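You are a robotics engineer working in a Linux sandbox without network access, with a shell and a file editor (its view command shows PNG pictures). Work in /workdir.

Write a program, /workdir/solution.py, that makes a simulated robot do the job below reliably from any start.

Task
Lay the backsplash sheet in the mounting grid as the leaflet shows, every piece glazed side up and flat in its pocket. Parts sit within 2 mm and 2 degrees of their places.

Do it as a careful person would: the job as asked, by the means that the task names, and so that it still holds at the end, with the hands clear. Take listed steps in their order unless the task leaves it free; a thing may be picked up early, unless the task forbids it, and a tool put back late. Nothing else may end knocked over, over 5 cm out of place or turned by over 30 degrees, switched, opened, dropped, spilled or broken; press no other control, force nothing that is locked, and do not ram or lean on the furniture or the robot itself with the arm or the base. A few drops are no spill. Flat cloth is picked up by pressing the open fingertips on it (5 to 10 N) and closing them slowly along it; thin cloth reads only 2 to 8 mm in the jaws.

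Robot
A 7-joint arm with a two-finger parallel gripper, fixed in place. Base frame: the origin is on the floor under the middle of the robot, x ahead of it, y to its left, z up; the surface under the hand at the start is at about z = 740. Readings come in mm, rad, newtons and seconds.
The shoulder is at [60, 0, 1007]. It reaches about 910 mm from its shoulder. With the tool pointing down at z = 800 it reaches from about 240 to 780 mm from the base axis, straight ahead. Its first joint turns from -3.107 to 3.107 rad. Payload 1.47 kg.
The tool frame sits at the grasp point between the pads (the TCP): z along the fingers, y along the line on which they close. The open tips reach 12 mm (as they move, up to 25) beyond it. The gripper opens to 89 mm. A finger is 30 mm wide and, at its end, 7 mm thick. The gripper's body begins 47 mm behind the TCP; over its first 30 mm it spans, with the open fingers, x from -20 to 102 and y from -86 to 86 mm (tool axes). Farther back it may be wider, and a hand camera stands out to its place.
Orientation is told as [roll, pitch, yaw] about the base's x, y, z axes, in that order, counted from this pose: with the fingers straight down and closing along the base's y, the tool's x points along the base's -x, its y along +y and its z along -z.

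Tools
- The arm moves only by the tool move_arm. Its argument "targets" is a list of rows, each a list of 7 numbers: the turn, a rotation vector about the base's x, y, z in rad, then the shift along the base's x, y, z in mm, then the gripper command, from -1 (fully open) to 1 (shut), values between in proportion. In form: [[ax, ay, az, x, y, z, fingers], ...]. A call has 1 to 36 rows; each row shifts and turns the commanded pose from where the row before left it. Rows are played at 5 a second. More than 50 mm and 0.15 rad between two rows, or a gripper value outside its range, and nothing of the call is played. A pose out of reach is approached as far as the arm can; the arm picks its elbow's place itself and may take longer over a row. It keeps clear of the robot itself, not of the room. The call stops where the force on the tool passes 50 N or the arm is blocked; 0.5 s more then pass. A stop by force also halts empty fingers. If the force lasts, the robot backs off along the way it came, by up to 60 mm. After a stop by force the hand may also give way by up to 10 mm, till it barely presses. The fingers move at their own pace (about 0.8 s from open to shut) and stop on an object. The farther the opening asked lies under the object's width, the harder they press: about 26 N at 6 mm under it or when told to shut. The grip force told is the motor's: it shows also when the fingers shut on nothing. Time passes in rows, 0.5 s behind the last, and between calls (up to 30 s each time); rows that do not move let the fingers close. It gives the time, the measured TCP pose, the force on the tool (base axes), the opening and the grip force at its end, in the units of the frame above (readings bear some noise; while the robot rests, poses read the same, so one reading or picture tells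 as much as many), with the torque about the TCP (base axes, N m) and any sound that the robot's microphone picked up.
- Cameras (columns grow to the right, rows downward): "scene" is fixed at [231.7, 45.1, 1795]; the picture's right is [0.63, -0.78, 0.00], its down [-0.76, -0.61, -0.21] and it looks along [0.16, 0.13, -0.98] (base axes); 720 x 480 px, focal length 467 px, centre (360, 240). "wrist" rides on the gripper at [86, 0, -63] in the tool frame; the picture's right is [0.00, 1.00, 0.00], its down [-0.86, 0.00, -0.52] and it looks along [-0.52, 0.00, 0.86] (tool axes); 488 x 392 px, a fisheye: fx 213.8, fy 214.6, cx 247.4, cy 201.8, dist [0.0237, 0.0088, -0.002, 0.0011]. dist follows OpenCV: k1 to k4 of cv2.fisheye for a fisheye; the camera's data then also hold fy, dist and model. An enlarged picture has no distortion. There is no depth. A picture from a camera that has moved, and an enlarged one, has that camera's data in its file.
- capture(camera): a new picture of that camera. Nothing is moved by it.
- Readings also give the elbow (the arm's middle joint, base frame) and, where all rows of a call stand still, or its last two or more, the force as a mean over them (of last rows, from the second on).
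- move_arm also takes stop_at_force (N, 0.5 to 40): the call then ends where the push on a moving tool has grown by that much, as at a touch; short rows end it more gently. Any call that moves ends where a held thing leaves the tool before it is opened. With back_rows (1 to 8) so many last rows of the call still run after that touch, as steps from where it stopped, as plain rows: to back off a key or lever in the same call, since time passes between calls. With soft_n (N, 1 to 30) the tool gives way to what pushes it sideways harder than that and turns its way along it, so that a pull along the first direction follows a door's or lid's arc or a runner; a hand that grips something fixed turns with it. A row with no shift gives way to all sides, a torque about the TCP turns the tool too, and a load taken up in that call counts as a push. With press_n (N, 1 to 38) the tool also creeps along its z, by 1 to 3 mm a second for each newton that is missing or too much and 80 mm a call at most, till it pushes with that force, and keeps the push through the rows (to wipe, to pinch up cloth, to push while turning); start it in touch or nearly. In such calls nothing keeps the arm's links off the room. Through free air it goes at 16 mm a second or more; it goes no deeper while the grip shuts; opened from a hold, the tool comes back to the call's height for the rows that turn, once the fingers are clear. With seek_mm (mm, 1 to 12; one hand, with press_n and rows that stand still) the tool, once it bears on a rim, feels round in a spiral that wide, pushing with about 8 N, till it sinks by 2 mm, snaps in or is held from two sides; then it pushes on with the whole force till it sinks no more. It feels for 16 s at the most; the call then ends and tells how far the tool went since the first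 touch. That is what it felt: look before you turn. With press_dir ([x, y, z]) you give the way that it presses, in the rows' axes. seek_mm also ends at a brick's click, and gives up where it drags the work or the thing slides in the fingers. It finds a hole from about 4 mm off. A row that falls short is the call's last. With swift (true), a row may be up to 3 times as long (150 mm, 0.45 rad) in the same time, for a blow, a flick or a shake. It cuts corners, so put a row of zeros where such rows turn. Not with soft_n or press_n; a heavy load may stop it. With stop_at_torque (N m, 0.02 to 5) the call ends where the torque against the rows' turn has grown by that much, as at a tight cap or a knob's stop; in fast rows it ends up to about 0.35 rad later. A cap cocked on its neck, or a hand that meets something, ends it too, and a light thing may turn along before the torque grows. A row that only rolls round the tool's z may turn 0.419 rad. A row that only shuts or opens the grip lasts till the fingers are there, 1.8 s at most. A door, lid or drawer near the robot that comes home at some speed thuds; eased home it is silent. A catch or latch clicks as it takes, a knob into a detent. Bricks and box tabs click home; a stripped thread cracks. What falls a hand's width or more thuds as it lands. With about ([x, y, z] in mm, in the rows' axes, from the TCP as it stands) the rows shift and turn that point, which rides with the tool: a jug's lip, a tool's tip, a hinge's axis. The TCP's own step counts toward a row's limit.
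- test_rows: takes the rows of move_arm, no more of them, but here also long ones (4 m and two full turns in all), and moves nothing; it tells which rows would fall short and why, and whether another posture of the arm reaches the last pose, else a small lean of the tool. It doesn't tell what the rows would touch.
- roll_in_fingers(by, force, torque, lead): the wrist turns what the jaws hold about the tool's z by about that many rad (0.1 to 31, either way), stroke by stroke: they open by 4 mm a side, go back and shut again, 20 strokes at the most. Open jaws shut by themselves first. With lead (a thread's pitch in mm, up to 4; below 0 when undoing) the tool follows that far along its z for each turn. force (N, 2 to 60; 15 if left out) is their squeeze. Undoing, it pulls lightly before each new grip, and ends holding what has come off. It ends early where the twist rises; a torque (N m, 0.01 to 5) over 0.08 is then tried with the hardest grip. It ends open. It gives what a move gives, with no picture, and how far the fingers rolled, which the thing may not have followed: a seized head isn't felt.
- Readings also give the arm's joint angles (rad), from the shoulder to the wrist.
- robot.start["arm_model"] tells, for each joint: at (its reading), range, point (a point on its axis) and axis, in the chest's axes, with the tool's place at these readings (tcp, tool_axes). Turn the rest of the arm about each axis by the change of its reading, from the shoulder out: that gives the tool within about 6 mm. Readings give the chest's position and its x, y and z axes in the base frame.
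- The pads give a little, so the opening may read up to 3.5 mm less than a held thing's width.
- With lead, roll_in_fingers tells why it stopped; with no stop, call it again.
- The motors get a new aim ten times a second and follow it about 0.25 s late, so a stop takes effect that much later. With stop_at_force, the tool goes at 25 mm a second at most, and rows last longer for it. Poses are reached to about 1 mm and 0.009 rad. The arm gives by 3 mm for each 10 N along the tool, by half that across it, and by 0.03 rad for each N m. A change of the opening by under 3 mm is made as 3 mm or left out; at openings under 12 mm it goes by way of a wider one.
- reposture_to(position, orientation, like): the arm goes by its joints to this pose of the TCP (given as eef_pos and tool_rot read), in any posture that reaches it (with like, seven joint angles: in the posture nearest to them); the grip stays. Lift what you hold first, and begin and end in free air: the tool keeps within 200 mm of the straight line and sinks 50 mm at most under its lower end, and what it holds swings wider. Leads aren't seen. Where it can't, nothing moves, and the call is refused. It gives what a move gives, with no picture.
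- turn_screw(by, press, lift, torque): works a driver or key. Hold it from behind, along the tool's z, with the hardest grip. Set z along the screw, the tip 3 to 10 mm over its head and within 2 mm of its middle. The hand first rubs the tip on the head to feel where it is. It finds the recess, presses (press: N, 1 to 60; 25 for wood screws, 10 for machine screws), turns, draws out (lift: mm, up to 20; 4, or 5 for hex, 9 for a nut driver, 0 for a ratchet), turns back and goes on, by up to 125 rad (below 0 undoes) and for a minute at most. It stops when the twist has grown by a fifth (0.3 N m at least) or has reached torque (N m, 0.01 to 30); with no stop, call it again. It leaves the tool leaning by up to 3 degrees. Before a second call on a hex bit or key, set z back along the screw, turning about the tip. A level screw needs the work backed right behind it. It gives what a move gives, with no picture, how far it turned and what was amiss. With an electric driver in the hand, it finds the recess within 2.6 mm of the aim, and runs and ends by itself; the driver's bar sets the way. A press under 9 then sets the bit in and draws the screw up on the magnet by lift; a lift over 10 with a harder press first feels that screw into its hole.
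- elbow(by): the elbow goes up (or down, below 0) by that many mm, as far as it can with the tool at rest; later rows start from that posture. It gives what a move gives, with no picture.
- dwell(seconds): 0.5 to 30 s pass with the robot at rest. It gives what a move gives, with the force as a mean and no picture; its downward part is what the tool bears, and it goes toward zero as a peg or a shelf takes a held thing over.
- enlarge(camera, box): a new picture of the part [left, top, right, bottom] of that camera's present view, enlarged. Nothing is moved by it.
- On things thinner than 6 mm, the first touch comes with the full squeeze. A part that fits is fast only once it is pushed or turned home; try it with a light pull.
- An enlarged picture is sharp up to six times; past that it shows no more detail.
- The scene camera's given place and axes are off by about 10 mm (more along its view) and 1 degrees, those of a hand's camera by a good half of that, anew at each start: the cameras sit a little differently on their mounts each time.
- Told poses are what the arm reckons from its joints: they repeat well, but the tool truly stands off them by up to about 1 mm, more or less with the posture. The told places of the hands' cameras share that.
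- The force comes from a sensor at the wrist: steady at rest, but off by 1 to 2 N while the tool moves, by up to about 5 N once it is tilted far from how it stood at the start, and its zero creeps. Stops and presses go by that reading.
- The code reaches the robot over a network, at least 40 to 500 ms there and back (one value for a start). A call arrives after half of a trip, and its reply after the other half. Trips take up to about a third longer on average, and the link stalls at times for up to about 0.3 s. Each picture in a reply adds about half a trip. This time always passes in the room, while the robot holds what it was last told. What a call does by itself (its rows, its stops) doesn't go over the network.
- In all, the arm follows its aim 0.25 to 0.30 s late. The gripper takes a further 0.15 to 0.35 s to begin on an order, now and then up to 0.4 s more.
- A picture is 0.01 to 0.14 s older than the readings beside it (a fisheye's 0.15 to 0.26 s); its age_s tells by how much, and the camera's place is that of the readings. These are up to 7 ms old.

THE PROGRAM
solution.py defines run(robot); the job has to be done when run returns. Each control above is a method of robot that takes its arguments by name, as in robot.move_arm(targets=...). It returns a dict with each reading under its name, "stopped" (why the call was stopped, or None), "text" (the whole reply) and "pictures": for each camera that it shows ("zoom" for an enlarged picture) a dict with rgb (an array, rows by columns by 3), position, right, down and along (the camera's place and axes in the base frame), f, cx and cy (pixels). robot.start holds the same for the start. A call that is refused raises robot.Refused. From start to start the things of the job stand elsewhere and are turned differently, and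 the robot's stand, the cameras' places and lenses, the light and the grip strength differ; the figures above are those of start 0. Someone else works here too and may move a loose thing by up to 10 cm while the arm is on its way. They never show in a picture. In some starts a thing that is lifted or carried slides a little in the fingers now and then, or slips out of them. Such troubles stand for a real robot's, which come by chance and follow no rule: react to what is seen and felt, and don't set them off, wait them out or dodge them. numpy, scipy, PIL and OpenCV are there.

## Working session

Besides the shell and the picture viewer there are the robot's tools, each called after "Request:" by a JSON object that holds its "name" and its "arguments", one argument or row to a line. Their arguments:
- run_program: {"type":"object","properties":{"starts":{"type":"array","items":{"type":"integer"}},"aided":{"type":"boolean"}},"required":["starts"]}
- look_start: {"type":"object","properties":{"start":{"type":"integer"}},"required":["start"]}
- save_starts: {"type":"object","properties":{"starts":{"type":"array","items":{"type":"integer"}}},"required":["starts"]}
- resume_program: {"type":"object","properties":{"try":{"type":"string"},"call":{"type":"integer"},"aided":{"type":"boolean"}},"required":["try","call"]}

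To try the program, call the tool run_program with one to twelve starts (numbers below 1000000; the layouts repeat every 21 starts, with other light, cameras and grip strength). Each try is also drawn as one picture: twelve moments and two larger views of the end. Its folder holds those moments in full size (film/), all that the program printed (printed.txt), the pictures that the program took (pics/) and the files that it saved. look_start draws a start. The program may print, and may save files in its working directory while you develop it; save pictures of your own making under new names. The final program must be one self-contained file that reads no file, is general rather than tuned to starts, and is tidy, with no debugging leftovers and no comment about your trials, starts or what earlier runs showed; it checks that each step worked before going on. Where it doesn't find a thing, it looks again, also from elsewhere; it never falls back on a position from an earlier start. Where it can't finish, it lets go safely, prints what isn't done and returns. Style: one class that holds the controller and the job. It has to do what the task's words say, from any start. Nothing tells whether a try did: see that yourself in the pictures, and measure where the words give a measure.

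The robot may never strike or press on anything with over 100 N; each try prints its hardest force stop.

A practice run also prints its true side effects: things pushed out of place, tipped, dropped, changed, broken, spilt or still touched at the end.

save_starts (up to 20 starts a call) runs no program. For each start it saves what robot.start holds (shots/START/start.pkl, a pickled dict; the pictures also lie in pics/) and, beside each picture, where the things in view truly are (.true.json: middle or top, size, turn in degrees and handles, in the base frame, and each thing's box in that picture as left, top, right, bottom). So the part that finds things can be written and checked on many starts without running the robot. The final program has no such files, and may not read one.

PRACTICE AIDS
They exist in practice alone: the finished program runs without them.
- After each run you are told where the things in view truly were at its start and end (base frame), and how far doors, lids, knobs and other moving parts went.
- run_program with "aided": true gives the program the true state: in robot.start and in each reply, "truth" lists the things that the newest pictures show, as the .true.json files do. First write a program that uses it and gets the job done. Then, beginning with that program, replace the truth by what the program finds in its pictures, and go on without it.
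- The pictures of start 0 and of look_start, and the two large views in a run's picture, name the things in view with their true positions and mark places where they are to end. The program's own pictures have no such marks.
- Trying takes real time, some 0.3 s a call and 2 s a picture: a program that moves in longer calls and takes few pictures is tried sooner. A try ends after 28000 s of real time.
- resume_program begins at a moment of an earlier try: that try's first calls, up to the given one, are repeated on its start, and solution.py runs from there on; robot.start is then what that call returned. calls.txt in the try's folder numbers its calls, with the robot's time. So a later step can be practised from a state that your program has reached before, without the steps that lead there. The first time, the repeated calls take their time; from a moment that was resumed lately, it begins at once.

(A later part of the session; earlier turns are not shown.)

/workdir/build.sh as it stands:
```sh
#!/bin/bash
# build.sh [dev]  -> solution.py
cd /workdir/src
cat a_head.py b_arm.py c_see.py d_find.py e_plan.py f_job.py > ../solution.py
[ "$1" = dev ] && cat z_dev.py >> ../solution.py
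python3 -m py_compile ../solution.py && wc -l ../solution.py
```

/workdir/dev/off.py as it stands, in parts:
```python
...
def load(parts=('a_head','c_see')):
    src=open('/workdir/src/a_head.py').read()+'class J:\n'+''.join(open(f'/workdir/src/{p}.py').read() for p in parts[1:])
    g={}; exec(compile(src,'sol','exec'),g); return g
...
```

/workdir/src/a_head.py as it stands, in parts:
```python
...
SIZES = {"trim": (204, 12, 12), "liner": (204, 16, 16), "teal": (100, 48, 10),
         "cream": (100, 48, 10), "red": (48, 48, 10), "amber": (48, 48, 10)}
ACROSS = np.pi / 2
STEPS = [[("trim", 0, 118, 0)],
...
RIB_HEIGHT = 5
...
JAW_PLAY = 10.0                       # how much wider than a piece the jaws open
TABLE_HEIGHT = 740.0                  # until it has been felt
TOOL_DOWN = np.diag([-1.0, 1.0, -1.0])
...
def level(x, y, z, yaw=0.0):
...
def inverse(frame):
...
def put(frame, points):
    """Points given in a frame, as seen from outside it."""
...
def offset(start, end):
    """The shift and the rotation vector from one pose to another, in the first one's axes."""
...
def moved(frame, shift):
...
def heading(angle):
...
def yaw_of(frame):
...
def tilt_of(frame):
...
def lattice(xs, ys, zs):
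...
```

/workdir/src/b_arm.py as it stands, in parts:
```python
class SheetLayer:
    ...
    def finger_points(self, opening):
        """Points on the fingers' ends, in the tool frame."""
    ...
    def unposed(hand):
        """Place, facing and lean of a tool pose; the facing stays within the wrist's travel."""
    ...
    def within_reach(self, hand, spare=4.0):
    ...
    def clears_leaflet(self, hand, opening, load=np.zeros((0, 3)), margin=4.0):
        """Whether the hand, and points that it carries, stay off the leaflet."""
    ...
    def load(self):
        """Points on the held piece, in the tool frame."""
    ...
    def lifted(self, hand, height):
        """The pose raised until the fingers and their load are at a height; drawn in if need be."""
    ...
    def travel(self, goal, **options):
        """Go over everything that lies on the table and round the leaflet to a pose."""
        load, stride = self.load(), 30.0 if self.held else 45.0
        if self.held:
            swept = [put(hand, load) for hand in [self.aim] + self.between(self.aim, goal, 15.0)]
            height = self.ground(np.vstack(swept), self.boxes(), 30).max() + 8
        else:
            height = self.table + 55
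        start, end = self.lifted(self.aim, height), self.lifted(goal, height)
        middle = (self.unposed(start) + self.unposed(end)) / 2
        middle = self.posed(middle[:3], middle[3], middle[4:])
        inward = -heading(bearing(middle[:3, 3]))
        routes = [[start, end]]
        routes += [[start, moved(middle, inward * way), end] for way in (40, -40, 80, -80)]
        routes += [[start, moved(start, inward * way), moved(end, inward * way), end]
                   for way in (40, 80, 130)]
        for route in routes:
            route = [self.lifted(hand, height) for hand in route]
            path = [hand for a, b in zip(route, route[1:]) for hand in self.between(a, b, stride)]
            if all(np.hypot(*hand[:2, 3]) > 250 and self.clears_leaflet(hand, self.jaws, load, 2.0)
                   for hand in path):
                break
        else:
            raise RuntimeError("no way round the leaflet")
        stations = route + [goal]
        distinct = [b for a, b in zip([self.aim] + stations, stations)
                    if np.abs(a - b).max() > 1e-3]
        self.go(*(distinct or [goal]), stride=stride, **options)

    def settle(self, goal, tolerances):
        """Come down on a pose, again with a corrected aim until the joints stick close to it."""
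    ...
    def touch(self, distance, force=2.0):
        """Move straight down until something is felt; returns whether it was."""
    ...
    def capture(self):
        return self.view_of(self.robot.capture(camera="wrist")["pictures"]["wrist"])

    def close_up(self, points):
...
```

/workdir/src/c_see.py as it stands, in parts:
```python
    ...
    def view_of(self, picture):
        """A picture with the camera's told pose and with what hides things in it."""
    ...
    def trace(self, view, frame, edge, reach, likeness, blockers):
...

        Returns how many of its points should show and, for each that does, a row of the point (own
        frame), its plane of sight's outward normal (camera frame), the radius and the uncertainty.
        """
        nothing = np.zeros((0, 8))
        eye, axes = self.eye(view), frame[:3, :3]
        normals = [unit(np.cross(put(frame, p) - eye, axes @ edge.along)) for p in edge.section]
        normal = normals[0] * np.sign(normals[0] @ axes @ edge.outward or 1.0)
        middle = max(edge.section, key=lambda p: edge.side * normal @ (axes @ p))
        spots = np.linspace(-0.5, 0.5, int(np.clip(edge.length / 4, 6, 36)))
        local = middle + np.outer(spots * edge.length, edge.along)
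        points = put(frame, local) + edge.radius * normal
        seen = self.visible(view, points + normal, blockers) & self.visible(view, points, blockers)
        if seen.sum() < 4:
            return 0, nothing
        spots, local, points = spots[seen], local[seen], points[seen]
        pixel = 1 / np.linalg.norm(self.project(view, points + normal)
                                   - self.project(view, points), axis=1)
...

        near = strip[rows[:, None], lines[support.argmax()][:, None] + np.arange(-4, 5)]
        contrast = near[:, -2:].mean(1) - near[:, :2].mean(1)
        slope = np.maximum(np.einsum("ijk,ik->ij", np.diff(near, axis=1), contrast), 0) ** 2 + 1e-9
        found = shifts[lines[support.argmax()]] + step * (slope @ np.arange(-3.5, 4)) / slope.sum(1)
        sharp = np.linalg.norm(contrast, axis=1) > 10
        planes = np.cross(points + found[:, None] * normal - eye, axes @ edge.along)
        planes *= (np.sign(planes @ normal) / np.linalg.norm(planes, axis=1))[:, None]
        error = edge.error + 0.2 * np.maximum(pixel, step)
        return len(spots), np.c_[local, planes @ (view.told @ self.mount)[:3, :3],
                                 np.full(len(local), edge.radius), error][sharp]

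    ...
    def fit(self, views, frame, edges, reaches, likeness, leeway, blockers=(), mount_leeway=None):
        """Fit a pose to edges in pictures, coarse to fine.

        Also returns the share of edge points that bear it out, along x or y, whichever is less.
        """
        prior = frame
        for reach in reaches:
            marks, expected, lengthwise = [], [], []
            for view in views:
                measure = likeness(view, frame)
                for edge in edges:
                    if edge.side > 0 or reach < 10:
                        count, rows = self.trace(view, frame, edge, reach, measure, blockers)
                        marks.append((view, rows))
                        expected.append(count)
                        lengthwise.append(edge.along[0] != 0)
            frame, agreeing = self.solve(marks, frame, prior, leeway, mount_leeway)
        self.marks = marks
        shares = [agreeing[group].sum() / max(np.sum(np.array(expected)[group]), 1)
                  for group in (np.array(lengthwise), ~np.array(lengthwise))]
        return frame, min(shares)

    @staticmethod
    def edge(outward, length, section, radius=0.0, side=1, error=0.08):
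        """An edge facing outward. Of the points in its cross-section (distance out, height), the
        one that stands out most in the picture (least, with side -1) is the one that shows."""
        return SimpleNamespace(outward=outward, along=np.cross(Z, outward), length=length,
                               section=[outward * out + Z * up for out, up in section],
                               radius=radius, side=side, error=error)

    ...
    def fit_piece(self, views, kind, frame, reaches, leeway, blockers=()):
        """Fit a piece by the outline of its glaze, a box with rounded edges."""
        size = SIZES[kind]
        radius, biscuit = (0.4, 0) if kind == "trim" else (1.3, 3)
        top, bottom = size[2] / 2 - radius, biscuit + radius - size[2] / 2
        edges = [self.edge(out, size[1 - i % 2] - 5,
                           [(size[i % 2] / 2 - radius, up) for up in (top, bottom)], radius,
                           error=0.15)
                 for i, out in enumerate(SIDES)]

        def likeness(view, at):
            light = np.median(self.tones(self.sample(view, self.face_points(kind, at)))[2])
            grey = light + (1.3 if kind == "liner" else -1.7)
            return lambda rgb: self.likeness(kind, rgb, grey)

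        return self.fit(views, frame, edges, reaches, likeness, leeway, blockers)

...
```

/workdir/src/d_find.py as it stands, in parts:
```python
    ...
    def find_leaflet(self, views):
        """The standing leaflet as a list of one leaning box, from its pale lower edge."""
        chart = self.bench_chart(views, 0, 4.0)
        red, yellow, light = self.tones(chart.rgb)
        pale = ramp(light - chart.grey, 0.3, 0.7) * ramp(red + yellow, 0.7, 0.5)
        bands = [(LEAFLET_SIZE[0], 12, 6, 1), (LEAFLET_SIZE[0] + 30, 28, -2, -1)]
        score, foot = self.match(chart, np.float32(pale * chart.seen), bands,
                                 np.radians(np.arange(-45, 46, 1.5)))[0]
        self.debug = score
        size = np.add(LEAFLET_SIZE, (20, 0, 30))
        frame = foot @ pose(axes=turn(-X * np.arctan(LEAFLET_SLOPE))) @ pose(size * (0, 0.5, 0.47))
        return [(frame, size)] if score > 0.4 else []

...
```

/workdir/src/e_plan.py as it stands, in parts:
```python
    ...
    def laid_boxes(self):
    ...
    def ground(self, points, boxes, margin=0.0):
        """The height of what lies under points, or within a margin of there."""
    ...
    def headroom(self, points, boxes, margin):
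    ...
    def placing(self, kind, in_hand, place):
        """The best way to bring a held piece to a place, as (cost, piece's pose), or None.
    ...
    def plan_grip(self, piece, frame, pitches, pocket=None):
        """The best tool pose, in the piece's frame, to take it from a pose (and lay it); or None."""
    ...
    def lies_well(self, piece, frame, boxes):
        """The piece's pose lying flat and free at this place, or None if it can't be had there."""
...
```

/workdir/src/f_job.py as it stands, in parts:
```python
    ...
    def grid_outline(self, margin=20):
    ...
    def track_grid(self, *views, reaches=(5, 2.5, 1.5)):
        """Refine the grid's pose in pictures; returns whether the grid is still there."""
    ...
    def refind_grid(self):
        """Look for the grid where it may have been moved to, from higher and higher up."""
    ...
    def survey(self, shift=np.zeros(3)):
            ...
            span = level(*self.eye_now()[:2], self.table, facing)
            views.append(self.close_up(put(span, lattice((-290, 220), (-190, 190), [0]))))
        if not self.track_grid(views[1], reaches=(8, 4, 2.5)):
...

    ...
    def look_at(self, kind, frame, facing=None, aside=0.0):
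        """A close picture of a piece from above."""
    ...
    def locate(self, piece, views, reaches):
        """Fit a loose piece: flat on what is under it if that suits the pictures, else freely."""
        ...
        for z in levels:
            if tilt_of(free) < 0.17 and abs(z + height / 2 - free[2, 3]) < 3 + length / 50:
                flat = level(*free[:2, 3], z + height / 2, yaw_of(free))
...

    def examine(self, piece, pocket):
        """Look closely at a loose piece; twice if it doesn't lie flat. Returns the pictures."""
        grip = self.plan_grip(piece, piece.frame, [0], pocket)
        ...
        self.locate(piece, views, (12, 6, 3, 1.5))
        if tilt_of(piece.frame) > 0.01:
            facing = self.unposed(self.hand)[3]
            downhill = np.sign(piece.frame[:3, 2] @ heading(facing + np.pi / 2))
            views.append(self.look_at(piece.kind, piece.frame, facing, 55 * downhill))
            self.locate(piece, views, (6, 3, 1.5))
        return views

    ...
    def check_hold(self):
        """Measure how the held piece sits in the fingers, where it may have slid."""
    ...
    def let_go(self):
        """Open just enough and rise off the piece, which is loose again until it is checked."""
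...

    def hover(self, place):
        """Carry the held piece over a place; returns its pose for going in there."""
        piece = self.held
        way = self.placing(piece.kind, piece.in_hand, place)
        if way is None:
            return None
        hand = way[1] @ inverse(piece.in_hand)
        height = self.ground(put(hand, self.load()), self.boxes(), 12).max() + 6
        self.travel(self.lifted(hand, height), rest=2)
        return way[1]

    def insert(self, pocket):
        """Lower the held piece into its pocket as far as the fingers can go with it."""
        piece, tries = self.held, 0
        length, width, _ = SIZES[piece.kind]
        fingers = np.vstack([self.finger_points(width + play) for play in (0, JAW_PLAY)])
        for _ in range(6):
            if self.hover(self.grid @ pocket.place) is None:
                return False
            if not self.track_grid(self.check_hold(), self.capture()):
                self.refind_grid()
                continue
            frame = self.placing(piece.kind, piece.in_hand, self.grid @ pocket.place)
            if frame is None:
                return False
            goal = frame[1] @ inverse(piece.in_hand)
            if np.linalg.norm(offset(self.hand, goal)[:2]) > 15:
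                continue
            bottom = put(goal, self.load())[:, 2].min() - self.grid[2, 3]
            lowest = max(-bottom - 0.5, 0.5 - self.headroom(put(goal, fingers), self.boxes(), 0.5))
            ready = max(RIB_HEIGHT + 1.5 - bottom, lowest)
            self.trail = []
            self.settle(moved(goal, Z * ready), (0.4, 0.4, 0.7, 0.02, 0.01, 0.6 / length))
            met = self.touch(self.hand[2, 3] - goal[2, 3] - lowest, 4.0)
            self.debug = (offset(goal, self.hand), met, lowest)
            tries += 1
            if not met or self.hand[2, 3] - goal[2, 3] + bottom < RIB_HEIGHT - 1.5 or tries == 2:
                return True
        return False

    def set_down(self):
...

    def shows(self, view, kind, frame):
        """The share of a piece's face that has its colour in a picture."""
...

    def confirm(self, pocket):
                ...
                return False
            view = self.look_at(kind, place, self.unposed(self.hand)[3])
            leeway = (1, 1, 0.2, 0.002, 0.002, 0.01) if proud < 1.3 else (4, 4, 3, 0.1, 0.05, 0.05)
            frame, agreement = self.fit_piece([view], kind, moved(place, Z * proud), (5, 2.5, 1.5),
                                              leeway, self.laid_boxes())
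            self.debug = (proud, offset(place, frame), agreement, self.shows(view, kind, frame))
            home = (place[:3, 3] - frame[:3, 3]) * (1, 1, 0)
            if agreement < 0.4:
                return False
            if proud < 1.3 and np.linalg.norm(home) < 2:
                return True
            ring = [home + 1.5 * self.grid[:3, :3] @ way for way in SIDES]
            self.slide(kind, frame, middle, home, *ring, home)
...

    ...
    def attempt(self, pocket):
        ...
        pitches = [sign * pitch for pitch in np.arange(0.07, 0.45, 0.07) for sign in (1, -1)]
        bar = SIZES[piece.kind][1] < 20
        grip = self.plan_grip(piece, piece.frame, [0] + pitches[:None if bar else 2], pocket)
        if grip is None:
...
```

View /workdir/tmp/m.png

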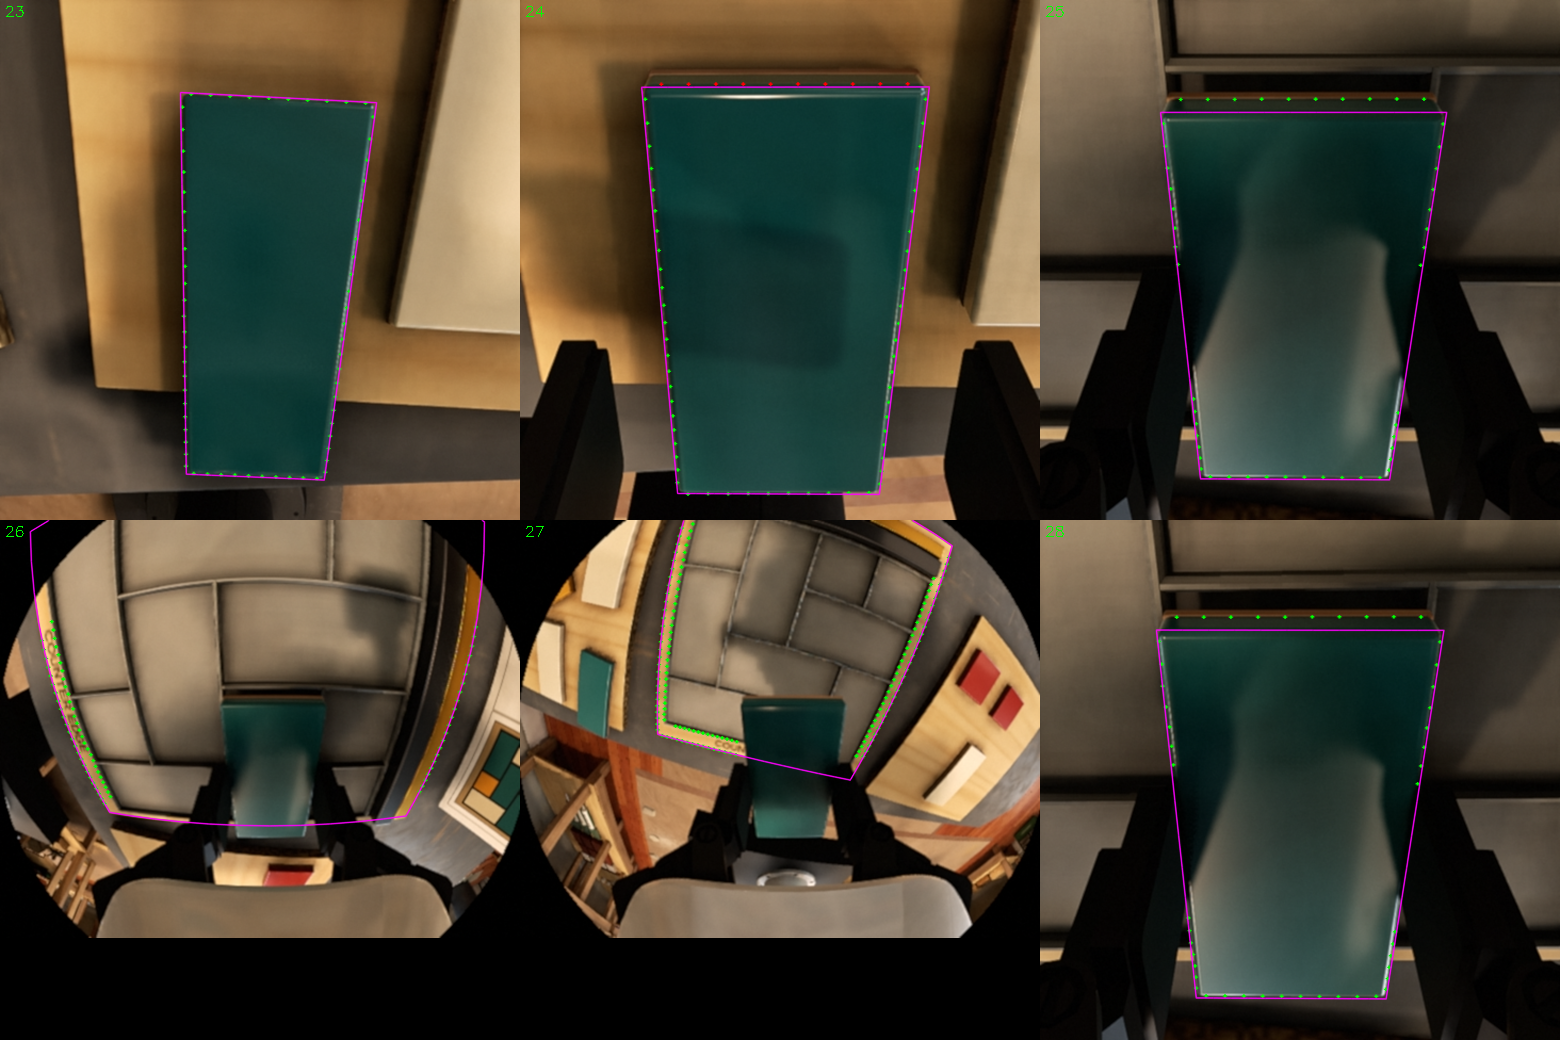

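```bash
cd /workdir; cp -r src tmp/src_v12; python3 - <<'EOF'
import re
def sub(path, old, new, count=1):
    s=open(path).read()
    assert s.count(old)>=1, (path, old)
    open(path,'w').write(s.replace(old,new,count))

# --- see
sub('src/c_see.py','''        middle = max(edge.section, key=lambda p: edge.side * normal @ (axes @ p))
''','''        standing = [edge.side * normal @ (axes @ p) for p in edge.section]
        middle, side_face = edge.section[np.argmax(standing)], max(standing) - standing[0]
''')
sub('src/c_see.py','''        error = edge.error + 0.2 * np.maximum(pixel, step)
''','''        error = edge.error + edge.mirror * side_face + 0.2 * np.maximum(pixel, step)
''')
sub('src/c_see.py','''        Also returns the share of edge points that bear it out, along x or y, whichever is less.
        """
        prior = frame
        for reach in reaches:
            marks, expected, lengthwise = [], [], []
''','''        Also returns the share of edge points that bear it out: of those along x, those along y
        or those in the last picture, whichever is least.
        """
        prior = frame
        for reach in reaches:
            marks, expected, groups = [], [], []
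''')
sub('src/c_see.py','''                        lengthwise.append(edge.along[0] != 0)
''','''                        groups.append((*(edge.along[:2] != 0), view is views[-1]))
''')
sub('src/c_see.py','''        shares = [agreeing[group].sum() / max(np.sum(np.array(expected)[group]), 1)
                  for group in (np.array(lengthwise), ~np.array(lengthwise))]
        return frame, min(shares)
''','''        return frame, np.min(agreeing @ groups / np.maximum(np.array(expected) @ groups, 1))
''')
sub('src/c_see.py','''side=1, error=0.08):
        """An edge facing outward. Of the points in its cross-section (distance out, height), the
        one that stands out most in the picture (least, with side -1) is the one that shows."""''','''side=1, error=0.08, mirror=0.0):
        """An edge facing outward.

        Of the points in its cross-section (distance out, height), the one that stands out most in
        the picture (least, with side -1) is the one that shows. A side face that mirrors its
        surroundings adds a share of its apparent width to the error.
        """''')
sub('src/c_see.py','radius=radius, side=side, error=error)','radius=radius, side=side, error=error, mirror=mirror)')
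sub('src/c_see.py','''                           error=0.15)''','''                           error=0.15, mirror=0.3)''')

# --- arm
sub('src/b_arm.py','''        return self.view_of(self.robot.capture(camera="wrist")["pictures"]["wrist"])
''','''        """A wide picture of what lies round the hand and its load."""
        view = self.view_of(self.robot.capture(camera="wrist")["pictures"]["wrist"])
        if self.held:
            view.blockers.append((self.hand @ self.held.in_hand, np.add(SIZES[self.held.kind], 4)))
        return view
''')

# --- find
sub('src/d_find.py','if score > 0.4 else []','if score > 0.68 else []')

# --- job
sub('src/f_job.py','''        if self.held:
            blockers.append((self.hand @ self.held.in_hand, np.add(SIZES[self.held.kind], 4)))
''','')
sub('src/f_job.py','lattice((-290, 220), (-190, 190), [0])','lattice((-290, 270), (-190, 190), [0])')
sub('src/f_job.py','''            if tilt_of(free) < 0.17 and abs(z + height / 2 - free[2, 3]) < 3 + length / 50:''',
'''            if tilt_of(free) < 0.17 and abs(z + height / 2 - free[2, 3]) < 3 + length / 50:''')
sub('src/f_job.py','''        """Look closely at a loose piece; twice if it doesn't lie flat. Returns the pictures."""''',
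'''        """Look closely at a loose piece, from both sides if it is narrow or doesn't lie flat."""''')
sub('src/f_job.py','''        if tilt_of(piece.frame) > 0.01:
            facing = self.unposed(self.hand)[3]
            downhill = np.sign(piece.frame[:3, 2] @ heading(facing + np.pi / 2))
            views.append(self.look_at(piece.kind, piece.frame, facing, 55 * downhill))
            self.locate(piece, views, (6, 3, 1.5))
''','''        if tilt_of(piece.frame) > 0.01 or piece.kind in BARS:
            facing = self.unposed(self.hand)[3]
            views += [self.look_at(piece.kind, piece.frame, facing, aside) for aside in (45, -45)]
            self.locate(piece, views, (8, 4, 2.5, 1.5))
''')
sub('src/a_head.py','''ACROSS = np.pi / 2''','''BARS = ("trim", "liner")
ACROSS = np.pi / 2''')

s=open('src/f_job.py').read()
a=s.index('    def hover(self, place):'); b=s.index('    def shows(self')
s=s[:a]+'''    def hover(self, place):
        """The tool pose that holds the piece just over a place, or None if there is none."""
        way = self.placing(self.held.kind, self.held.in_hand, place)
        if way is None:
            return None
        hand = way[1] @ inverse(self.held.in_hand)
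        return self.lifted(hand, self.ground(put(hand, self.load()), self.boxes(), 12).max() + 6)

    def rim_viewpoint(self, hand):
        """A tool pose near another, from which the camera sees the grid's rim on its own side."""
        way = heading(self.unposed(hand)[3])
        rim = (self.grid_outline(0) @ way).max()
        missing = max(rim - 25 - put(hand, self.camera[:3, 3]) @ way, 0)
        for rise in (0, 30, 60):
            spot = moved(hand, way * max(missing - 0.4 * rise, 0))
            height = self.ground(put(spot, self.load()), self.boxes(), 30).max() + 8
            spot = self.lifted(spot, height + rise)
            if self.within_reach(spot, 1.0) and self.clears_leaflet(spot, self.jaws, self.load()):
                return spot
        return self.lifted(hand, self.table + 110)

    def line_up(self, pocket):
        """Bring the held piece over its pocket by sight; returns the tool's pose for laying it."""
        for _ in range(4):
            above = self.hover(self.grid @ pocket.place)
            if above is None:
                return None
            self.travel(self.rim_viewpoint(above), rest=2)
            views = [self.capture()]
            if self.track_grid(*views):
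                self.travel(above, rest=2)
                self.check_hold()
                views.append(self.capture())
            if len(views) == 1 or not self.track_grid(*views):
                self.refind_grid()
                continue
            way = self.placing(self.held.kind, self.held.in_hand, self.grid @ pocket.place)
            if way is None:
                return None
            goal = way[1] @ inverse(self.held.in_hand)
            if np.linalg.norm(offset(self.hand, goal)[:2]) < 15:
                return goal
        raise RuntimeError("the pocket couldn't be lined up")

    def insert(self, pocket):
        """Lower the held piece into its pocket as far as the fingers can go with it."""
        length, width, _ = SIZES[self.held.kind]
        fingers = np.vstack([self.finger_points(width + play) for play in (0, JAW_PLAY)])
        for _ in range(2):
            goal = self.line_up(pocket)
            if goal is None:
                return False
            bottom = put(goal, self.load())[:, 2].min() - self.grid[2, 3]
            lowest = max(-bottom - 0.5, 0.5 - self.headroom(put(goal, fingers), self.boxes(), 0.5))
            ready = max(RIB_HEIGHT + 1.5 - bottom, lowest)
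            self.settle(moved(goal, Z * ready), (0.4, 0.4, 0.7, 0.02, 0.01, 0.6 / length))
            met = self.touch(self.hand[2, 3] - goal[2, 3] - lowest, 4.0)
            self.debug = (offset(goal, self.hand), met, lowest)
            if not met or self.hand[2, 3] - goal[2, 3] + bottom < RIB_HEIGHT - 1.5:
                break
        return True

    def set_down(self):
        """Put the held piece on the nearest free spot of a board."""
        piece, boxes = self.held, self.boxes()
        now = self.hand @ piece.in_hand
        steps = np.arange(-100, 101, 20)
        spots = [spot for frame, _ in self.boards for spot in put(frame, lattice(steps, steps, [0]))]
        for spot in sorted(spots, key=lambda spot: np.linalg.norm(spot - now[:3, 3])):
            for angle in np.radians([0, 30, -30, 60, -60, 90]):
                place = self.lies_well(piece, level(*spot, yaw_of(now) + angle), boxes)
                above = None if place is None else self.hover(place)
                if above is not None:
                    self.travel(above)
                    self.touch(40, 3.0)
                    piece.frame = place
                    self.loose.append(self.let_go())
                    return
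        raise RuntimeError(f"no free spot for the {piece.kind} piece")

'''+s[b:]
a=s.index('            view = self.look_at(kind, place, self.unposed'); b=s.index('            ring = [home')
s=s[:a]+'''            view = self.look_at(kind, place, self.unposed(self.hand)[3])
            if proud < SEATED:
                self.debug = (proud, self.shows(view, kind, place))
                return self.shows(view, kind, place) > 0.4
            frame, agreement = self.fit_piece([view], kind, moved(place, Z * proud), (5, 2.5, 1.5),
                                              (4, 4, 3, 0.1, 0.05, 0.05), self.laid_boxes())
            self.debug = (proud, offset(place, frame), agreement, self.shows(view, kind, frame))
            if agreement < 0.4:
                return False
            home = (place[:3, 3] - frame[:3, 3]) * (1, 1, 0)
'''+s[b:]
s=s.replace("bar = SIZES[piece.kind][1] < 20\n        grip = self.plan_grip(piece, piece.frame, [0] + pitches[:None if bar else 2], pocket)","usable = pitches if piece.kind in BARS else pitches[:2]\n        grip = self.plan_grip(piece, piece.frame, [0] + usable, pocket)")
open('src/f_job.py','w').write(s)
sub('src/a_head.py','''TABLE_HEIGHT = 740.0 ''','''SEATED = 1.3                          # how far a piece may stand proud of its place
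TABLE_HEIGHT = 740.0 ''')
EOF
./build.sh dev
```

```text
1384 ../solution.py
```

Request:
{"name": "run_program", "arguments": {
  "starts": [0,18]
}}

```text
start 0: the program ran to its end; ended at 460 s after 333 calls; force stops 0; side effects: none; picture: runs/013_start0/film.png
truly, at the start (base frame, mm): tile mounting grid middle [512.0, 152.0, 748.0], turned -87.0 degrees; herringbone tile middle [396.0, 350.0, 757.0], turned -10.0 degrees; herringbone tile middle [422.0, 429.0, 757.0], turned -4.0 degrees; herringbone tile middle [483.0, 536.0, 757.0], turned 106.0 degrees; herringbone tile middle [548.0, 340.0, 757.0], turned -4.0 degrees; herringbone tile middle [387.0, -56.0, 757.0], turned -5.0 degrees; herringbone tile middle [431.0, -122.0, 757.0], turned -5.0 degrees; accent tile middle [521.0, 418.0, 757.0], turned 114.0 degrees; accent tile middle [556.0, -53.0, 757.0], turned -5.0 degrees; accent tile middle [548.0, -133.0, 757.0], turned -5.0 degrees; accent tile middle [561.0, 500.0, 757.0], turned -4.0 degrees; pencil liner middle [475.0, -189.0, 760.0], turned -5.0 degrees; brass edge trim middle [471.0, -235.0, 758.0], turned -5.0 degrees; tile board middle [488.0, 425.0, 746.0], turned -94.0 degrees
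truly, at the end (base frame, mm): tile mounting grid middle [512.0, 152.0, 748.0], turned -87.0 degrees; herringbone tile middle [472.0, 150.0, 757.0], turned 93.0 degrees; herringbone tile middle [549.0, 180.0, 757.0], turned 3.0 degrees; herringbone tile middle [417.0, 200.0, 757.0], turned 93.0 degrees; herringbone tile middle [451.0, 71.0, 757.0], turned 3.0 degrees; herringbone tile middle [527.0, 101.0, 757.0], turned 93.0 degrees; herringbone tile middle [494.0, 230.0, 757.0], turned 3.0 degrees; accent tile middle [580.0, 78.0, 757.0], turned 93.0 degrees; accent tile middle [572.0, 234.0, 757.0], turned 3.0 degrees; accent tile middle [578.0, 130.0, 757.0], turned 3.0 degrees; accent tile middle [421.0, 121.0, 757.0], turned -87.0 degrees; pencil liner middle [612.0, 157.0, 760.0], turned 93.0 degrees; brass edge trim middle [630.0, 158.0, 758.0], turned 93.0 degrees; trim board middle [480.0, -132.0, 746.0], turned -95.0 degrees; tile board middle [488.0, 425.0, 746.0], turned -94.0 degrees
The sheet is laid.

start 18: the program ran to its end; ended at 694 s after 386 calls; force stops 0; side effects: none; picture: runs/013_start18/film.png
truly, at the start (base frame, mm): tile mounting grid middle [384.0, 308.0, 748.0], turned -39.0 degrees; herringbone tile middle [166.0, 348.0, 757.0], turned 44.0 degrees; herringbone tile middle [127.0, 456.0, 757.0], turned 46.0 degrees; herringbone tile middle [70.0, 512.0, 757.0], turned 46.0 degrees; herringbone tile middle [276.0, 494.0, 757.0], turned 46.0 degrees; herringbone tile middle [492.0, 138.0, 757.0], turned 40.0 degrees; herringbone tile middle [544.0, 77.0, 757.0], turned 40.0 degrees; accent tile middle [182.0, 559.0, 757.0], turned 29.0 degrees; accent tile middle [582.0, 214.0, 757.0], turned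 40.0 degrees; accent tile middle [635.0, 140.0, 757.0], turned 110.0 degrees; accent tile middle [155.0, 657.0, 757.0], turned 32.0 degrees; pencil liner middle [623.0, 61.0, 760.0], turned 40.0 degrees; brass edge trim middle [652.0, 26.0, 758.0], turned 40.0 degrees; trim board middle [585.0, 105.0, 746.0], turned -50.0 degrees
truly, at the end (base frame, mm): tile mounting grid middle [340.0, 295.0, 748.0], turned -39.0 degrees; herringbone tile middle [389.0, 272.0, 757.0], turned -39.0 degrees; herringbone tile middle [270.0, 333.0, 757.0], turned 51.0 degrees; herringbone tile middle [242.0, 256.0, 757.0], turned 141.0 degrees; herringbone tile middle [359.0, 195.0, 757.0], turned 51.0 degrees; herringbone tile middle [315.0, 265.0, 757.0], turned -39.0 degrees; herringbone tile middle [344.0, 341.0, 757.0], turned 51.0 degrees; accent tile middle [441.0, 297.0, 757.0], turned -39.0 degrees; accent tile middle [319.0, 394.0, 757.0], turned 51.0 degrees; accent tile middle [401.0, 328.0, 757.0], turned 141.0 degrees; accent tile middle [303.0, 208.0, 757.0], turned -39.0 degrees; pencil liner middle [403.0, 373.0, 760.0], turned -39.0 degrees; brass edge trim middle [414.0, 387.0, 758.0], turned -39.0 degrees; trim board middle [585.0, 105.0, 746.0], turned -50.0 degrees; tile board middle [173.0, 503.0, 746.0], turned -44.0 degrees
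Looking again: the grid has been moved
Looking again: stopped in row 4: the held thing left the tool; the commanded pose is now the measured one
Looking again: the cream piece isn't where it was seen
Looking again: the cream piece isn't where it was seen
The sheet is laid.
```

```bash
cd /workdir; cut -c1-200 runs/013_start18/dev.txt | grep -v find_pieces | grep -v "^   feel" | head -150
```

```text
   spot_grid [385.6 311.9 752. ] yaw-39.0 tilt0.0 0.49 #1
   spot_grid [384.  313.2 752. ] yaw-39.0 tilt0.0 0.63 #2
   cal [382.05 311.25 752.  ] yaw-38.7 tilt0.0 1.00 [ 0.02  0.21 -2.81 -0.06 -0.02 -0.  ]
   cal [385.79 307.05 752.  ] yaw-38.7 tilt0.0 1.00 [ 4.38  2.73 -2.04  0.18  0.12  0.13]
   cal [385.71 307.26 752.  ] yaw-38.9 tilt0.0 1.00 [ 3.85  1.4  -2.47  0.01  0.09  0.35]
   track_grid [-0.15 -0.18 -0.    0.   -0.    0.04] 1.00 #8
   track_grid [ 0.  0.  0.  0. -0.  0.] 0.00 #9
   learn_bench RAISED the grid has been moved [ 0.  0.  0.  0. -0.  0.] 0.00 #9
!! Looking again: the grid has been moved
   spot_grid [338.4 301.2 752. ] yaw-39.0 tilt0.0 0.57 #10
   spot_grid [337.8 297.9 752. ] yaw-39.0 tilt0.0 0.66 #11
   cal [337.86 298.34 752.  ] yaw-38.6 tilt0.0 1.00 [ 0.02  0.4  -2.63 -0.08  0.06  0.03]
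   cal [341.72 294.88 752.  ] yaw-38.7 tilt0.0 1.00 [ 4.41  2.45 -1.98  0.19  0.14  0.13]
   cal [341.56 294.9  752.  ] yaw-38.7 tilt0.0 1.00 [ 3.68  1.23 -2.49  0.01  0.22  0.15]
   track_grid [ 0.27 -0.17 -0.   -0.   -0.    0.03] 0.99 #17
   track_grid [-1.35  0.19  0.    0.   -0.    0.04] 0.99 #18
   track_grid [-0.26 -0.37 -0.   -0.   -0.   -0.07] 1.00 #19
   track_grid [ 0.35  0.35 -0.   -0.   -0.   -0.03] 0.99 #20
   cal [341.21 295.19 752.14] yaw-39.4 tilt0.0 0.96 [ 5.67  0.97 -2.52 -0.04 -0.36  0.63]
   learn_bench 740.14 #20
   locate trim [653.33  25.61 758.23] yaw39.7 tilt0.0 | free [654.83  27.05 754.58] yaw39.8 tilt3.9 1.00 752.10 1.00 #21
   locate trim [653.5   25.5  758.21] yaw39.8 tilt0.0 | free [653.69  25.58 758.31] yaw39.8 tilt1.3 0.75 752.10 0.79 #23
   locate trim [653.36  25.6  758.25] yaw39.8 tilt0.0 | free [653.45  25.69 758.59] yaw39.8 tilt2.2 0.83 752.10 0.72 #24
   settle True [ 0.39 -0.85 -1.07] [-0.84 -0.18 -0.23 -0.23 -0.17  0.11]
   pick [ 0.    0.   25.42] pitch 0.00 open 12.00 23.10 [ 0.78  0.   25.85] #24
   track_grid [-1.75 -0.64 -0.    0.   -0.   -0.09] 0.98 #25
   check_hold [-0.33 -0.46  0.01  0.    0.04 -0.32] 1.00 [ 0.04 -0.42 -1.07  0.    0.79 -0.36] 0.98 in hand [ 0.44  0.46 25.84] #26
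   track_grid [-0.1  -0.1  -0.    0.   -0.    0.01] 0.96 #27
   settle True [-0.8  -1.43 -0.78] [-0.35 -0.25  0.02] [ 0.51 -0.3   0.02] [-0.03  0.14 -0.68] [ 0.09 -0.06 -0.82 -0.28 -0.1  -0.02]
   insert [ 0.    0.14  0.08 -0.28 -0.1  -0.14] True -0.50 #27
   confirm 0.10 1.00 #28
   fill ===== trim t 157.40 [ 1.72 -0.94  0.46  1.24] #28
   locate liner [623.48  60.63 760.17] yaw39.6 tilt0.0 | free [626.57  63.24 753.8 ] yaw39.7 tilt6.9 1.00 752.10 0.94 #29
   locate liner [623.45  60.57 760.16] yaw39.7 tilt0.0 | free [623.61  60.65 760.05] yaw39.7 tilt0.9 0.89 752.10 0.94 #31
   locate liner [623.5   60.62 760.15] yaw39.7 tilt0.0 | free [623.62  60.6  760.  ] yaw39.7 tilt1.4 0.93 752.10 0.95 #32
   settle True  [-0.1  -0.19  0.34  0.23 -0.   -0.14]
   pick [ 0.    0.   26.99] pitch 0.00 open 16.10 21.40 [ 0.09  0.   26.85] #32
   track_grid [-0.74  0.   -0.    0.   -0.   -0.52] 0.84 #33
   check_hold [-0.66 -0.35 -0.36  0.   -0.36 -0.32] 0.92 [-2.66 -0.03  2.99  0.   -3.07 -0.2 ] 0.94 in hand [-0.57  0.35 27.21] #34
   track_grid [ 0.1   0.05 -0.    0.   -0.    0.06] 0.83 #35
   settle True  [-0.37  0.21  0.15  0.12 -0.27  0.08]
   insert [-0.33  0.29 -2.45  0.11 -0.21 -0.38] False 2.38 #35
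   confirm 0.00 0.68 #36
   fill ===== liner t 201.90 [ 1.02 -0.15  0.05  1.53] #36
   locate teal [167.64 347.07 757.18] yaw43.5 tilt0.0 | free [167.7  347.11 757.44] yaw43.5 tilt0.7 1.00 752.10 1.00 #37
   locate teal [167.22 347.46 757.19] yaw43.5 tilt0.0 | free [167.19 347.07 758.22] yaw43.3 tilt1.8 0.86 752.10 0.97 #38
   settle True  [ 0.65 -0.13 -0.39  0.11 -0.29 -0.05]
   pick [ 0.    0.   23.92] pitch 0.00 open 48.10 27.20 [-0.6   0.   24.61] #38
   track_grid [ 1.99  1.16  0.    0.   -0.    0.65] 1.00 #39
   check_hold [-0.49 -0.13 -0.01 -0.01 -0.04 -0.24] 1.00 [-0.71 -0.08 -0.07 -0.01 -0.24 -0.32] 1.00 in hand [-1.09  0.13 24.62] #40
   track_grid [-0.05 -0.21  0.    0.   -0.   -0.02] 1.00 #41
   settle True [0.52 0.74 0.34] [0.56 0.32 0.24] [ 0.07 -0.44 -0.56] [0.05 0.48 0.45] [ 0.54  0.72  0.25  0.1  -0.07  0.11]
   insert [0.07 0.46 0.06 0.1  0.04 0.17] False -0.50 #41
   confirm 0.00 1.00 #42
   fill ===== teal t 246.10 [ 1.09 -0.23  0.    1.53] #42
   locate teal [493.17 137.17 757.11] yaw39.7 tilt0.0 | free [493.24 137.24 756.98] yaw39.7 tilt0.4 1.00 752.10 1.00 #43
   locate teal [492.84 137.49 757.24] yaw39.7 tilt0.0 | free [492.83 137.38 757.68] yaw39.6 tilt0.5 1.00 752.10 1.00 #44
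   settle True [ 0.43 -0.15 -0.55] [-0.32 -0.15  0.05 -0.    0.    0.1 ]
   pick [ 0.    0.   23.92] pitch 0.00 open 48.10 27.30 [ 0.19  0.   24.46] #44
   track_grid [ 0.32 -0.39 -0.    0.   -0.   -0.13] 1.00 #45
   check_hold [-0.35 -0.53  0.02  0.01 -0.04 -0.15] 1.00 [-0.43 -0.51  0.06  0.01 -0.19 -0.16] 1.00 in hand [-0.16  0.53 24.44] #46
   track_grid [ 0.05 -0.1  -0.    0.   -0.   -0.01] 1.00 #47
   settle True  [-0.22  0.06 -0.02 -0.1   0.27 -0.28]
   insert [-0.01  0.15 -3.92 -0.1   0.27 -0.28] False 3.99 #47
   confirm 0.00 1.00 #48
   fill ===== teal t 284.30 [ 1.31 -0.33 -0.07  1.72] #48
   locate teal [ 70.92 511.43 757.1 ] yaw45.0 tilt0.0 | free [ 70.97 511.49 756.96] yaw45.0 tilt0.8 1.00 752.10 1.00 #49
   locate teal [ 70.42 511.88 757.17] yaw45.1 tilt0.0 | free [ 70.39 511.57 758.01] yaw44.7 tilt1.5 0.86 752.10 0.93 #50
   settle True  [ 0.99  0.4  -0.42 -0.   -0.23 -0.07]
   pick [ 0.    0.   23.92] pitch 0.00 open 48.10 22.40 [-0.89  0.   24.54] #50
   track_grid [ 0.23  0.04 -0.    0.    0.   -0.1 ] 0.93 #51
   check_hold [-2.18 -1.    0.06  0.01 -0.03 -0.52] 0.79 [-2.07 -0.78  0.49  0.01 -0.47 -0.69] 0.90 in hand [-3.07  1.   24.49] #52
   track_grid [-0.1  -0.14 -0.    0.    0.    0.02] 0.95 #53
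   settle True [ 1.11 -0.68  0.38] [-0.27  0.13  0.01  0.13 -0.08 -0.2 ]
   insert [-1.01 -0.45 -3.68  0.13 -0.08 -0.2 ] False 3.90 #53
   confirm -0.30 1.00 #54
   fill ===== teal t 322.10 [ 1.09 -0.38 -0.18 -1.59] #54
   locate cream [128.39 455.66 757.2 ] yaw45.0 tilt0.0 | free [128.39 455.65 757.52] yaw45.0 tilt0.4 1.00 752.10 1.00 #55
   locate cream [127.96 456.   757.32] yaw45.3 tilt0.0 | free [128.09 456.   757.52] yaw45.2 tilt0.2 0.98 752.10 1.00 #56
   settle True  [ 0.24  0.38 -0.26 -0.11  0.    0.07]
   pick [ 0.    0.   23.92] pitch 0.00 open 48.10 27.60 [-0.31  0.   24.48] #56
   track_grid [-0.3  -0.64  0.   -0.   -0.    0.08] 1.00 #57
   check_hold [ 0.02 -0.52  0.11  0.    0.1  -0.47] 1.00 [ 0.93 -0.58  0.34 -0.    0.59 -0.4 ] 1.00 in hand [-0.29  0.52 24.37] #58
   track_grid [ 0.15 -0.01  0.   -0.   -0.    0.02] 0.97 #59
   settle True [ 0.31 -0.85  0.38] [-0.28 -0.08  0.01  0.12  0.01 -0.2 ]
   insert [-0.2  -0.14 -3.99  0.12  0.01 -0.2 ] False 4.07 #59
   confirm -0.10 1.00 #60
   fill ===== cream t 359.80 [0.85 0.19 0.08 0.07] #60
   locate cream [545.24  75.76 757.15] yaw39.3 tilt0.0 | free [545.26  75.77 757.28] yaw39.3 tilt0.1 1.00 752.10 1.00 #61
   locate cream [544.9   76.27 757.3 ] yaw39.0 tilt0.6 | free [544.9   76.27 757.3 ] yaw39.0 tilt0.6 0.74 752.10 0.53 #62
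   settle True  [-0.02  0.62 -0.39  0.21 -0.1   0.19]
   pick [ 0.    0.   23.92] pitch 0.00 open 48.10 26.90 [-0.13  0.   24.6 ] #62
   track_grid [-0.23  0.61  0.   -0.   -0.    0.01] 0.98 #63
   check_hold [-0.18 -0.76 -0.07 -0.02 -0.01 -0.13] 1.00 [-0.34 -0.76 -0.19 -0.02 -0.01 -0.13] 1.00 in hand [-0.31  0.76 24.67] #64
   track_grid [-0.01  0.03  0.   -0.    0.    0.02] 0.96 #65
   settle True [ 0.33 -1.01  0.4 ] [-0.16 -0.04 -0.09 -0.37 -0.06 -0.16]
   insert [-0.02 -0.02 -3.89 -0.37 -0.18 -0.16] False 3.75 #65
   confirm 0.20 1.00 #66
   fill ===== cream t 397.60 [ 0.9  -0.02 -0.01 -0.  ] #66
   locate cream [277.87 494.03 757.19] yaw45.0 tilt0.0 | free [277.9  494.06 757.4 ] yaw45.0 tilt0.2 1.00 752.10 1.00 #67
   locate cream [277.4  494.46 757.27] yaw45.1 tilt0.0 | free [277.48 494.44 757.51] yaw45.1 tilt0.1 0.99 752.10 0.99 #68
   settle True  [-0.18  0.47  0.39 -0.11  0.   -0.08]
   pick [ 0.    0.   23.92] pitch 0.00 open 48.10 27.70 [ 0.11  0.   23.83] #68
   track_grid [-0.51  1.09  0.   -0.    0.   -0.05] 0.98 #69
   stop: stopped in row 4: the held thing left the tool; the commanded pose is  [372.9 211.9 804.5] [ 0.2 -0.1 -0.1]
   insert RAISED stopped in row 4: the held thing left the tool; the commanded pose is now the measured one [-0.51  1.09  0.   -0.    0.   -0.05] 0.98 #69
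!! Looking again: stopped in row 4: the held thing left the tool; the commanded pose is now the measured one
   track_grid [ 0.81 -0.38 -0.   -0.   -0.    0.07] 0.97 #72
   locate RAISED the cream piece isn't where it was seen [400.06 218.91 766.2 ] yaw10.6 tilt9.6 0.00 762.10 0.00 757.10 0.00 #73
!! Looking again: the cream piece isn't where it was seen
   track_grid [ 0.04 -0.72 -0.    0.    0.    0.03] 0.96 #76
   locate cream [365.55 195.26 767.99] yaw46.7 tilt9.0 | free [365.55 195.26 767.99] yaw46.7 tilt9.0 0.50 762.10 0.30 #77
   locate cream [365.76 195.32 768.14] yaw46.7 tilt5.3 | free [365.76 195.32 768.14] yaw46.7 tilt5.3 0.50 762.10 0.30 #79
   locate RAISED the cream piece isn't where it was seen [365.58 195.31 767.94] yaw46.7 tilt4.2 0.44 762.10 0.25 #80
   pick RAISED the cream piece isn't where it was seen [365.58 195.31 767.94] yaw46.7 tilt4.2 0.44 762.10 0.25 #80
!! Looking again: the cream piece isn't where it was seen
   track_grid [ 0.3   0.36 -0.   -0.    0.   -0.  ] 0.91 #83
   locate cream [401.3  234.17 767.18] yaw46.6 tilt0.0 | free [401.33 234.18 767.42] yaw46.6 tilt0.2 1.00 762.10 1.00 #84
   locate cream [401.06 234.38 767.24] yaw46.7 tilt0.0 | free [401.11 234.45 767.21] yaw46.6 tilt0.3 1.00 762.10 1.00 #85
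   settle True [-1.42  1.   -1.35] [ 0.39  0.1   0.25  0.17 -0.17  0.29]
   pick [ 0.    0.   23.92] pitch 0.00 open 48.10 27.40 [-0.39  0.   23.86] #85
   track_grid [-0.98  0.78  0.   -0.    0.   -0.11] 0.98 #86
   check_hold [ 0.37 -0.67  0.01 -0.01  0.09 -0.32] 0.95 [ 0.95 -0.67  0.05 -0.01  0.57 -0.31] 0.95 in hand [-0.02  0.67 23.85] #87
   track_grid [ 0.65 -0.17  0.   -0.    0.    0.25] 0.96 #88
   settle True [-1.42  1.07 -0.89] [-0.36  0.23  0.09  0.05  0.19  0.32]
   insert [ 0.13  0.21 -4.91  0.05  0.19  0.32] False 4.58 #88
   confirm -0.10 1.00 #89
   fill ===== cream t 532.40 [ 0.65 -0.15 -0.1  -0.3 ] #89
   locate red [583.65 213.08 757.03] yaw39.7 tilt0.0 | free [583.63 213.09 756.65] yaw39.6 tilt1.0 1.00 752.10 1.00 #90
   locate red [583.04 213.76 757.18] yaw39.7 tilt0.0 | free [583.08 213.76 757.06] yaw39.6 tilt0.9 0.68 752.10 0.62 #91
   settle True  [ 0.25 -0.36  0.29 -0.   -0.23 -0.42]
   pick [ 0.    0.   23.92] pitch 0.00 open 48.10 25.00 [-0.16  0.   23.92] #91
   track_grid [-0.65 -0.91  0.    0.   -0.   -0.17] 1.00 #92
   check_hold [-0.58  0.    0.04 -0.01  0.02 -0.06] 0.00 [-0.2   0.    0.12 -0.01  0.76 -0.08] 0.00 in hand [-0.16  0.   23.92] #93
   track_grid [-0.03  0.02  0.    0.   -0.    0.02] 1.00 #94
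   settle True [ 0.39  0.64 -0.17] [ 0.33 -0.06 -0.04 -0.   -0.17 -0.15]
   insert [ 0.73  0.12 -4.14 -0.   -0.17 -0.26] False 4.55 #94
   confirm -0.10 1.00 #95
   fill ===== red t 568.40 [ 1.06 -0.05 -0.01  0.13] #95
   locate red [636.52 139.02 757.03] yaw19.7 tilt0.0 | free [636.53 139.03 756.63] yaw19.7 tilt0.4 1.00 752.10 1.00 #96
   locate red [636.37 139.36 757.18] yaw19.6 tilt0.0 | free [636.4  139.34 757.1 ] yaw19.6 tilt0.7 0.97 752.10 1.00 #97
   settle True  [-0.88  0.18 -0.2  -0.23  0.4   0.35]
   pick [ 0.    0.   23.92] pitch 0.00 open 48.10 24.60 [ 0.55  0.   24.42] #97
   track_grid [-0.03  0.59 -0.   -0.   -0.    0.01] 0.95 #98
   check_hold [-0.37  0.    0.02  0.01  0.02  0.06] 0.00 [-0.15  0.    0.07  0.    0.42  0.03] 0.00 in hand [ 0.55  0.   24.42] #99
   track_grid [-0.07  0.05  0.   -0.   -0.    0.01] 0.91 #100
   settle True [ 0.91 -0.29 -0.05] [ 0.13  0.49 -0.16] [ 0.11 -0.04 -0.24  0.29  0.   -0.13]
   insert [ 0.19  0.18 -4.04  0.29  0.   -0.13] False 4.10 #100
   confirm -0.20 1.00 #101
   fill ===== red t 606.90 [ 0.93 -0.19 -0.02 -0.12] #101
```

View /workdir/runs/013_start18/film.png

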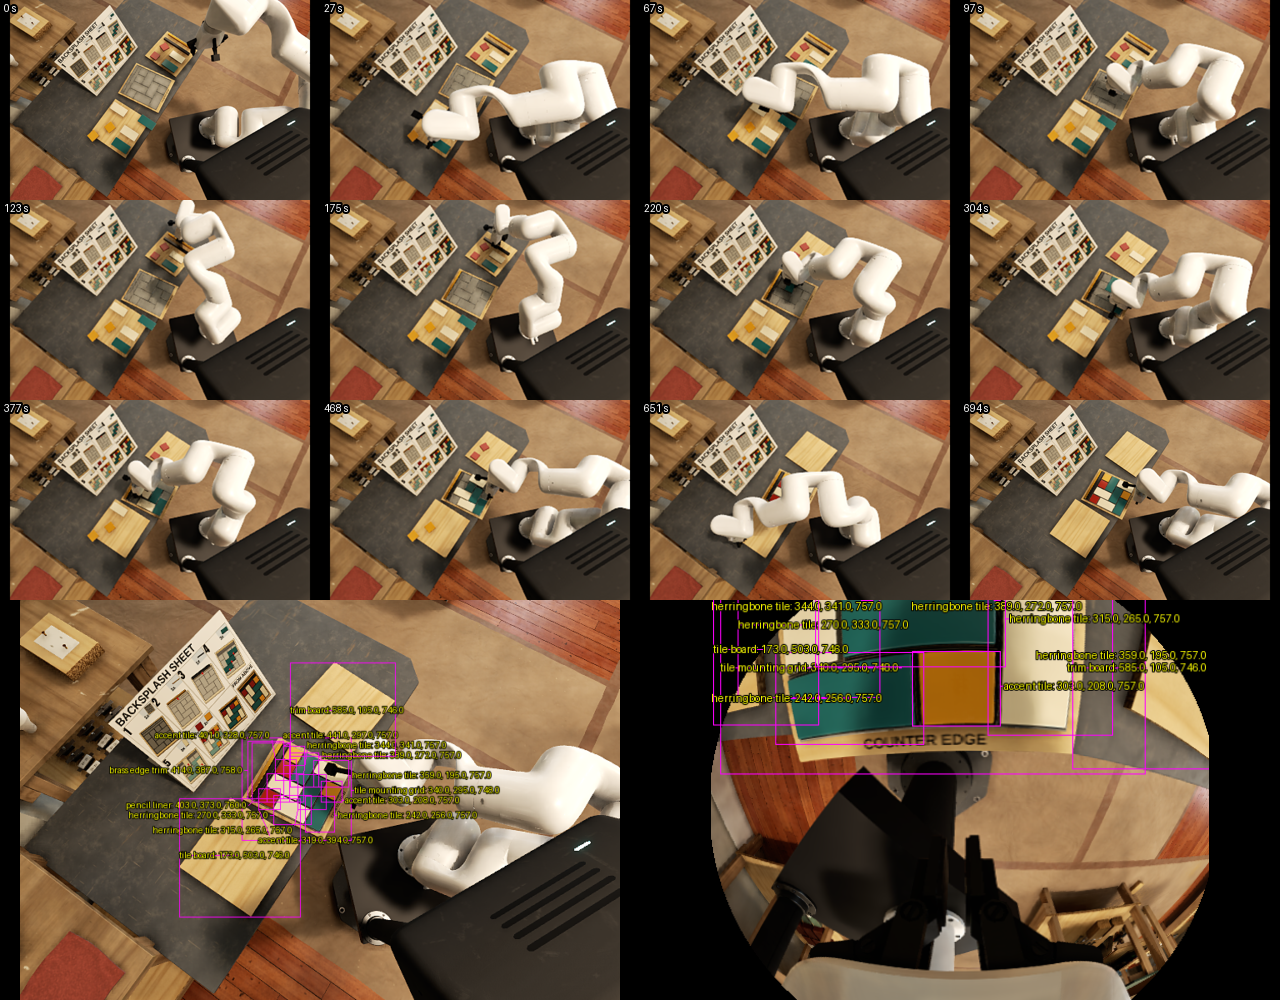

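```bash
cd /workdir; grep -n "find_pieces cream" runs/013_start18/dev.txt; python3 dev/show.py 013_start18 4 400 69 70r 71r 72r 73 77 80 84 93 94 36r 62
```

```text
10:   find_pieces cream 0.88 0.85 0.78 #8
25:   find_pieces cream 0.99 0.99 0.97 #17
131:   find_pieces cream 0.48 #72
140:   find_pieces cream 0.58 #76
152:   find_pieces cream 0.52 #83
```

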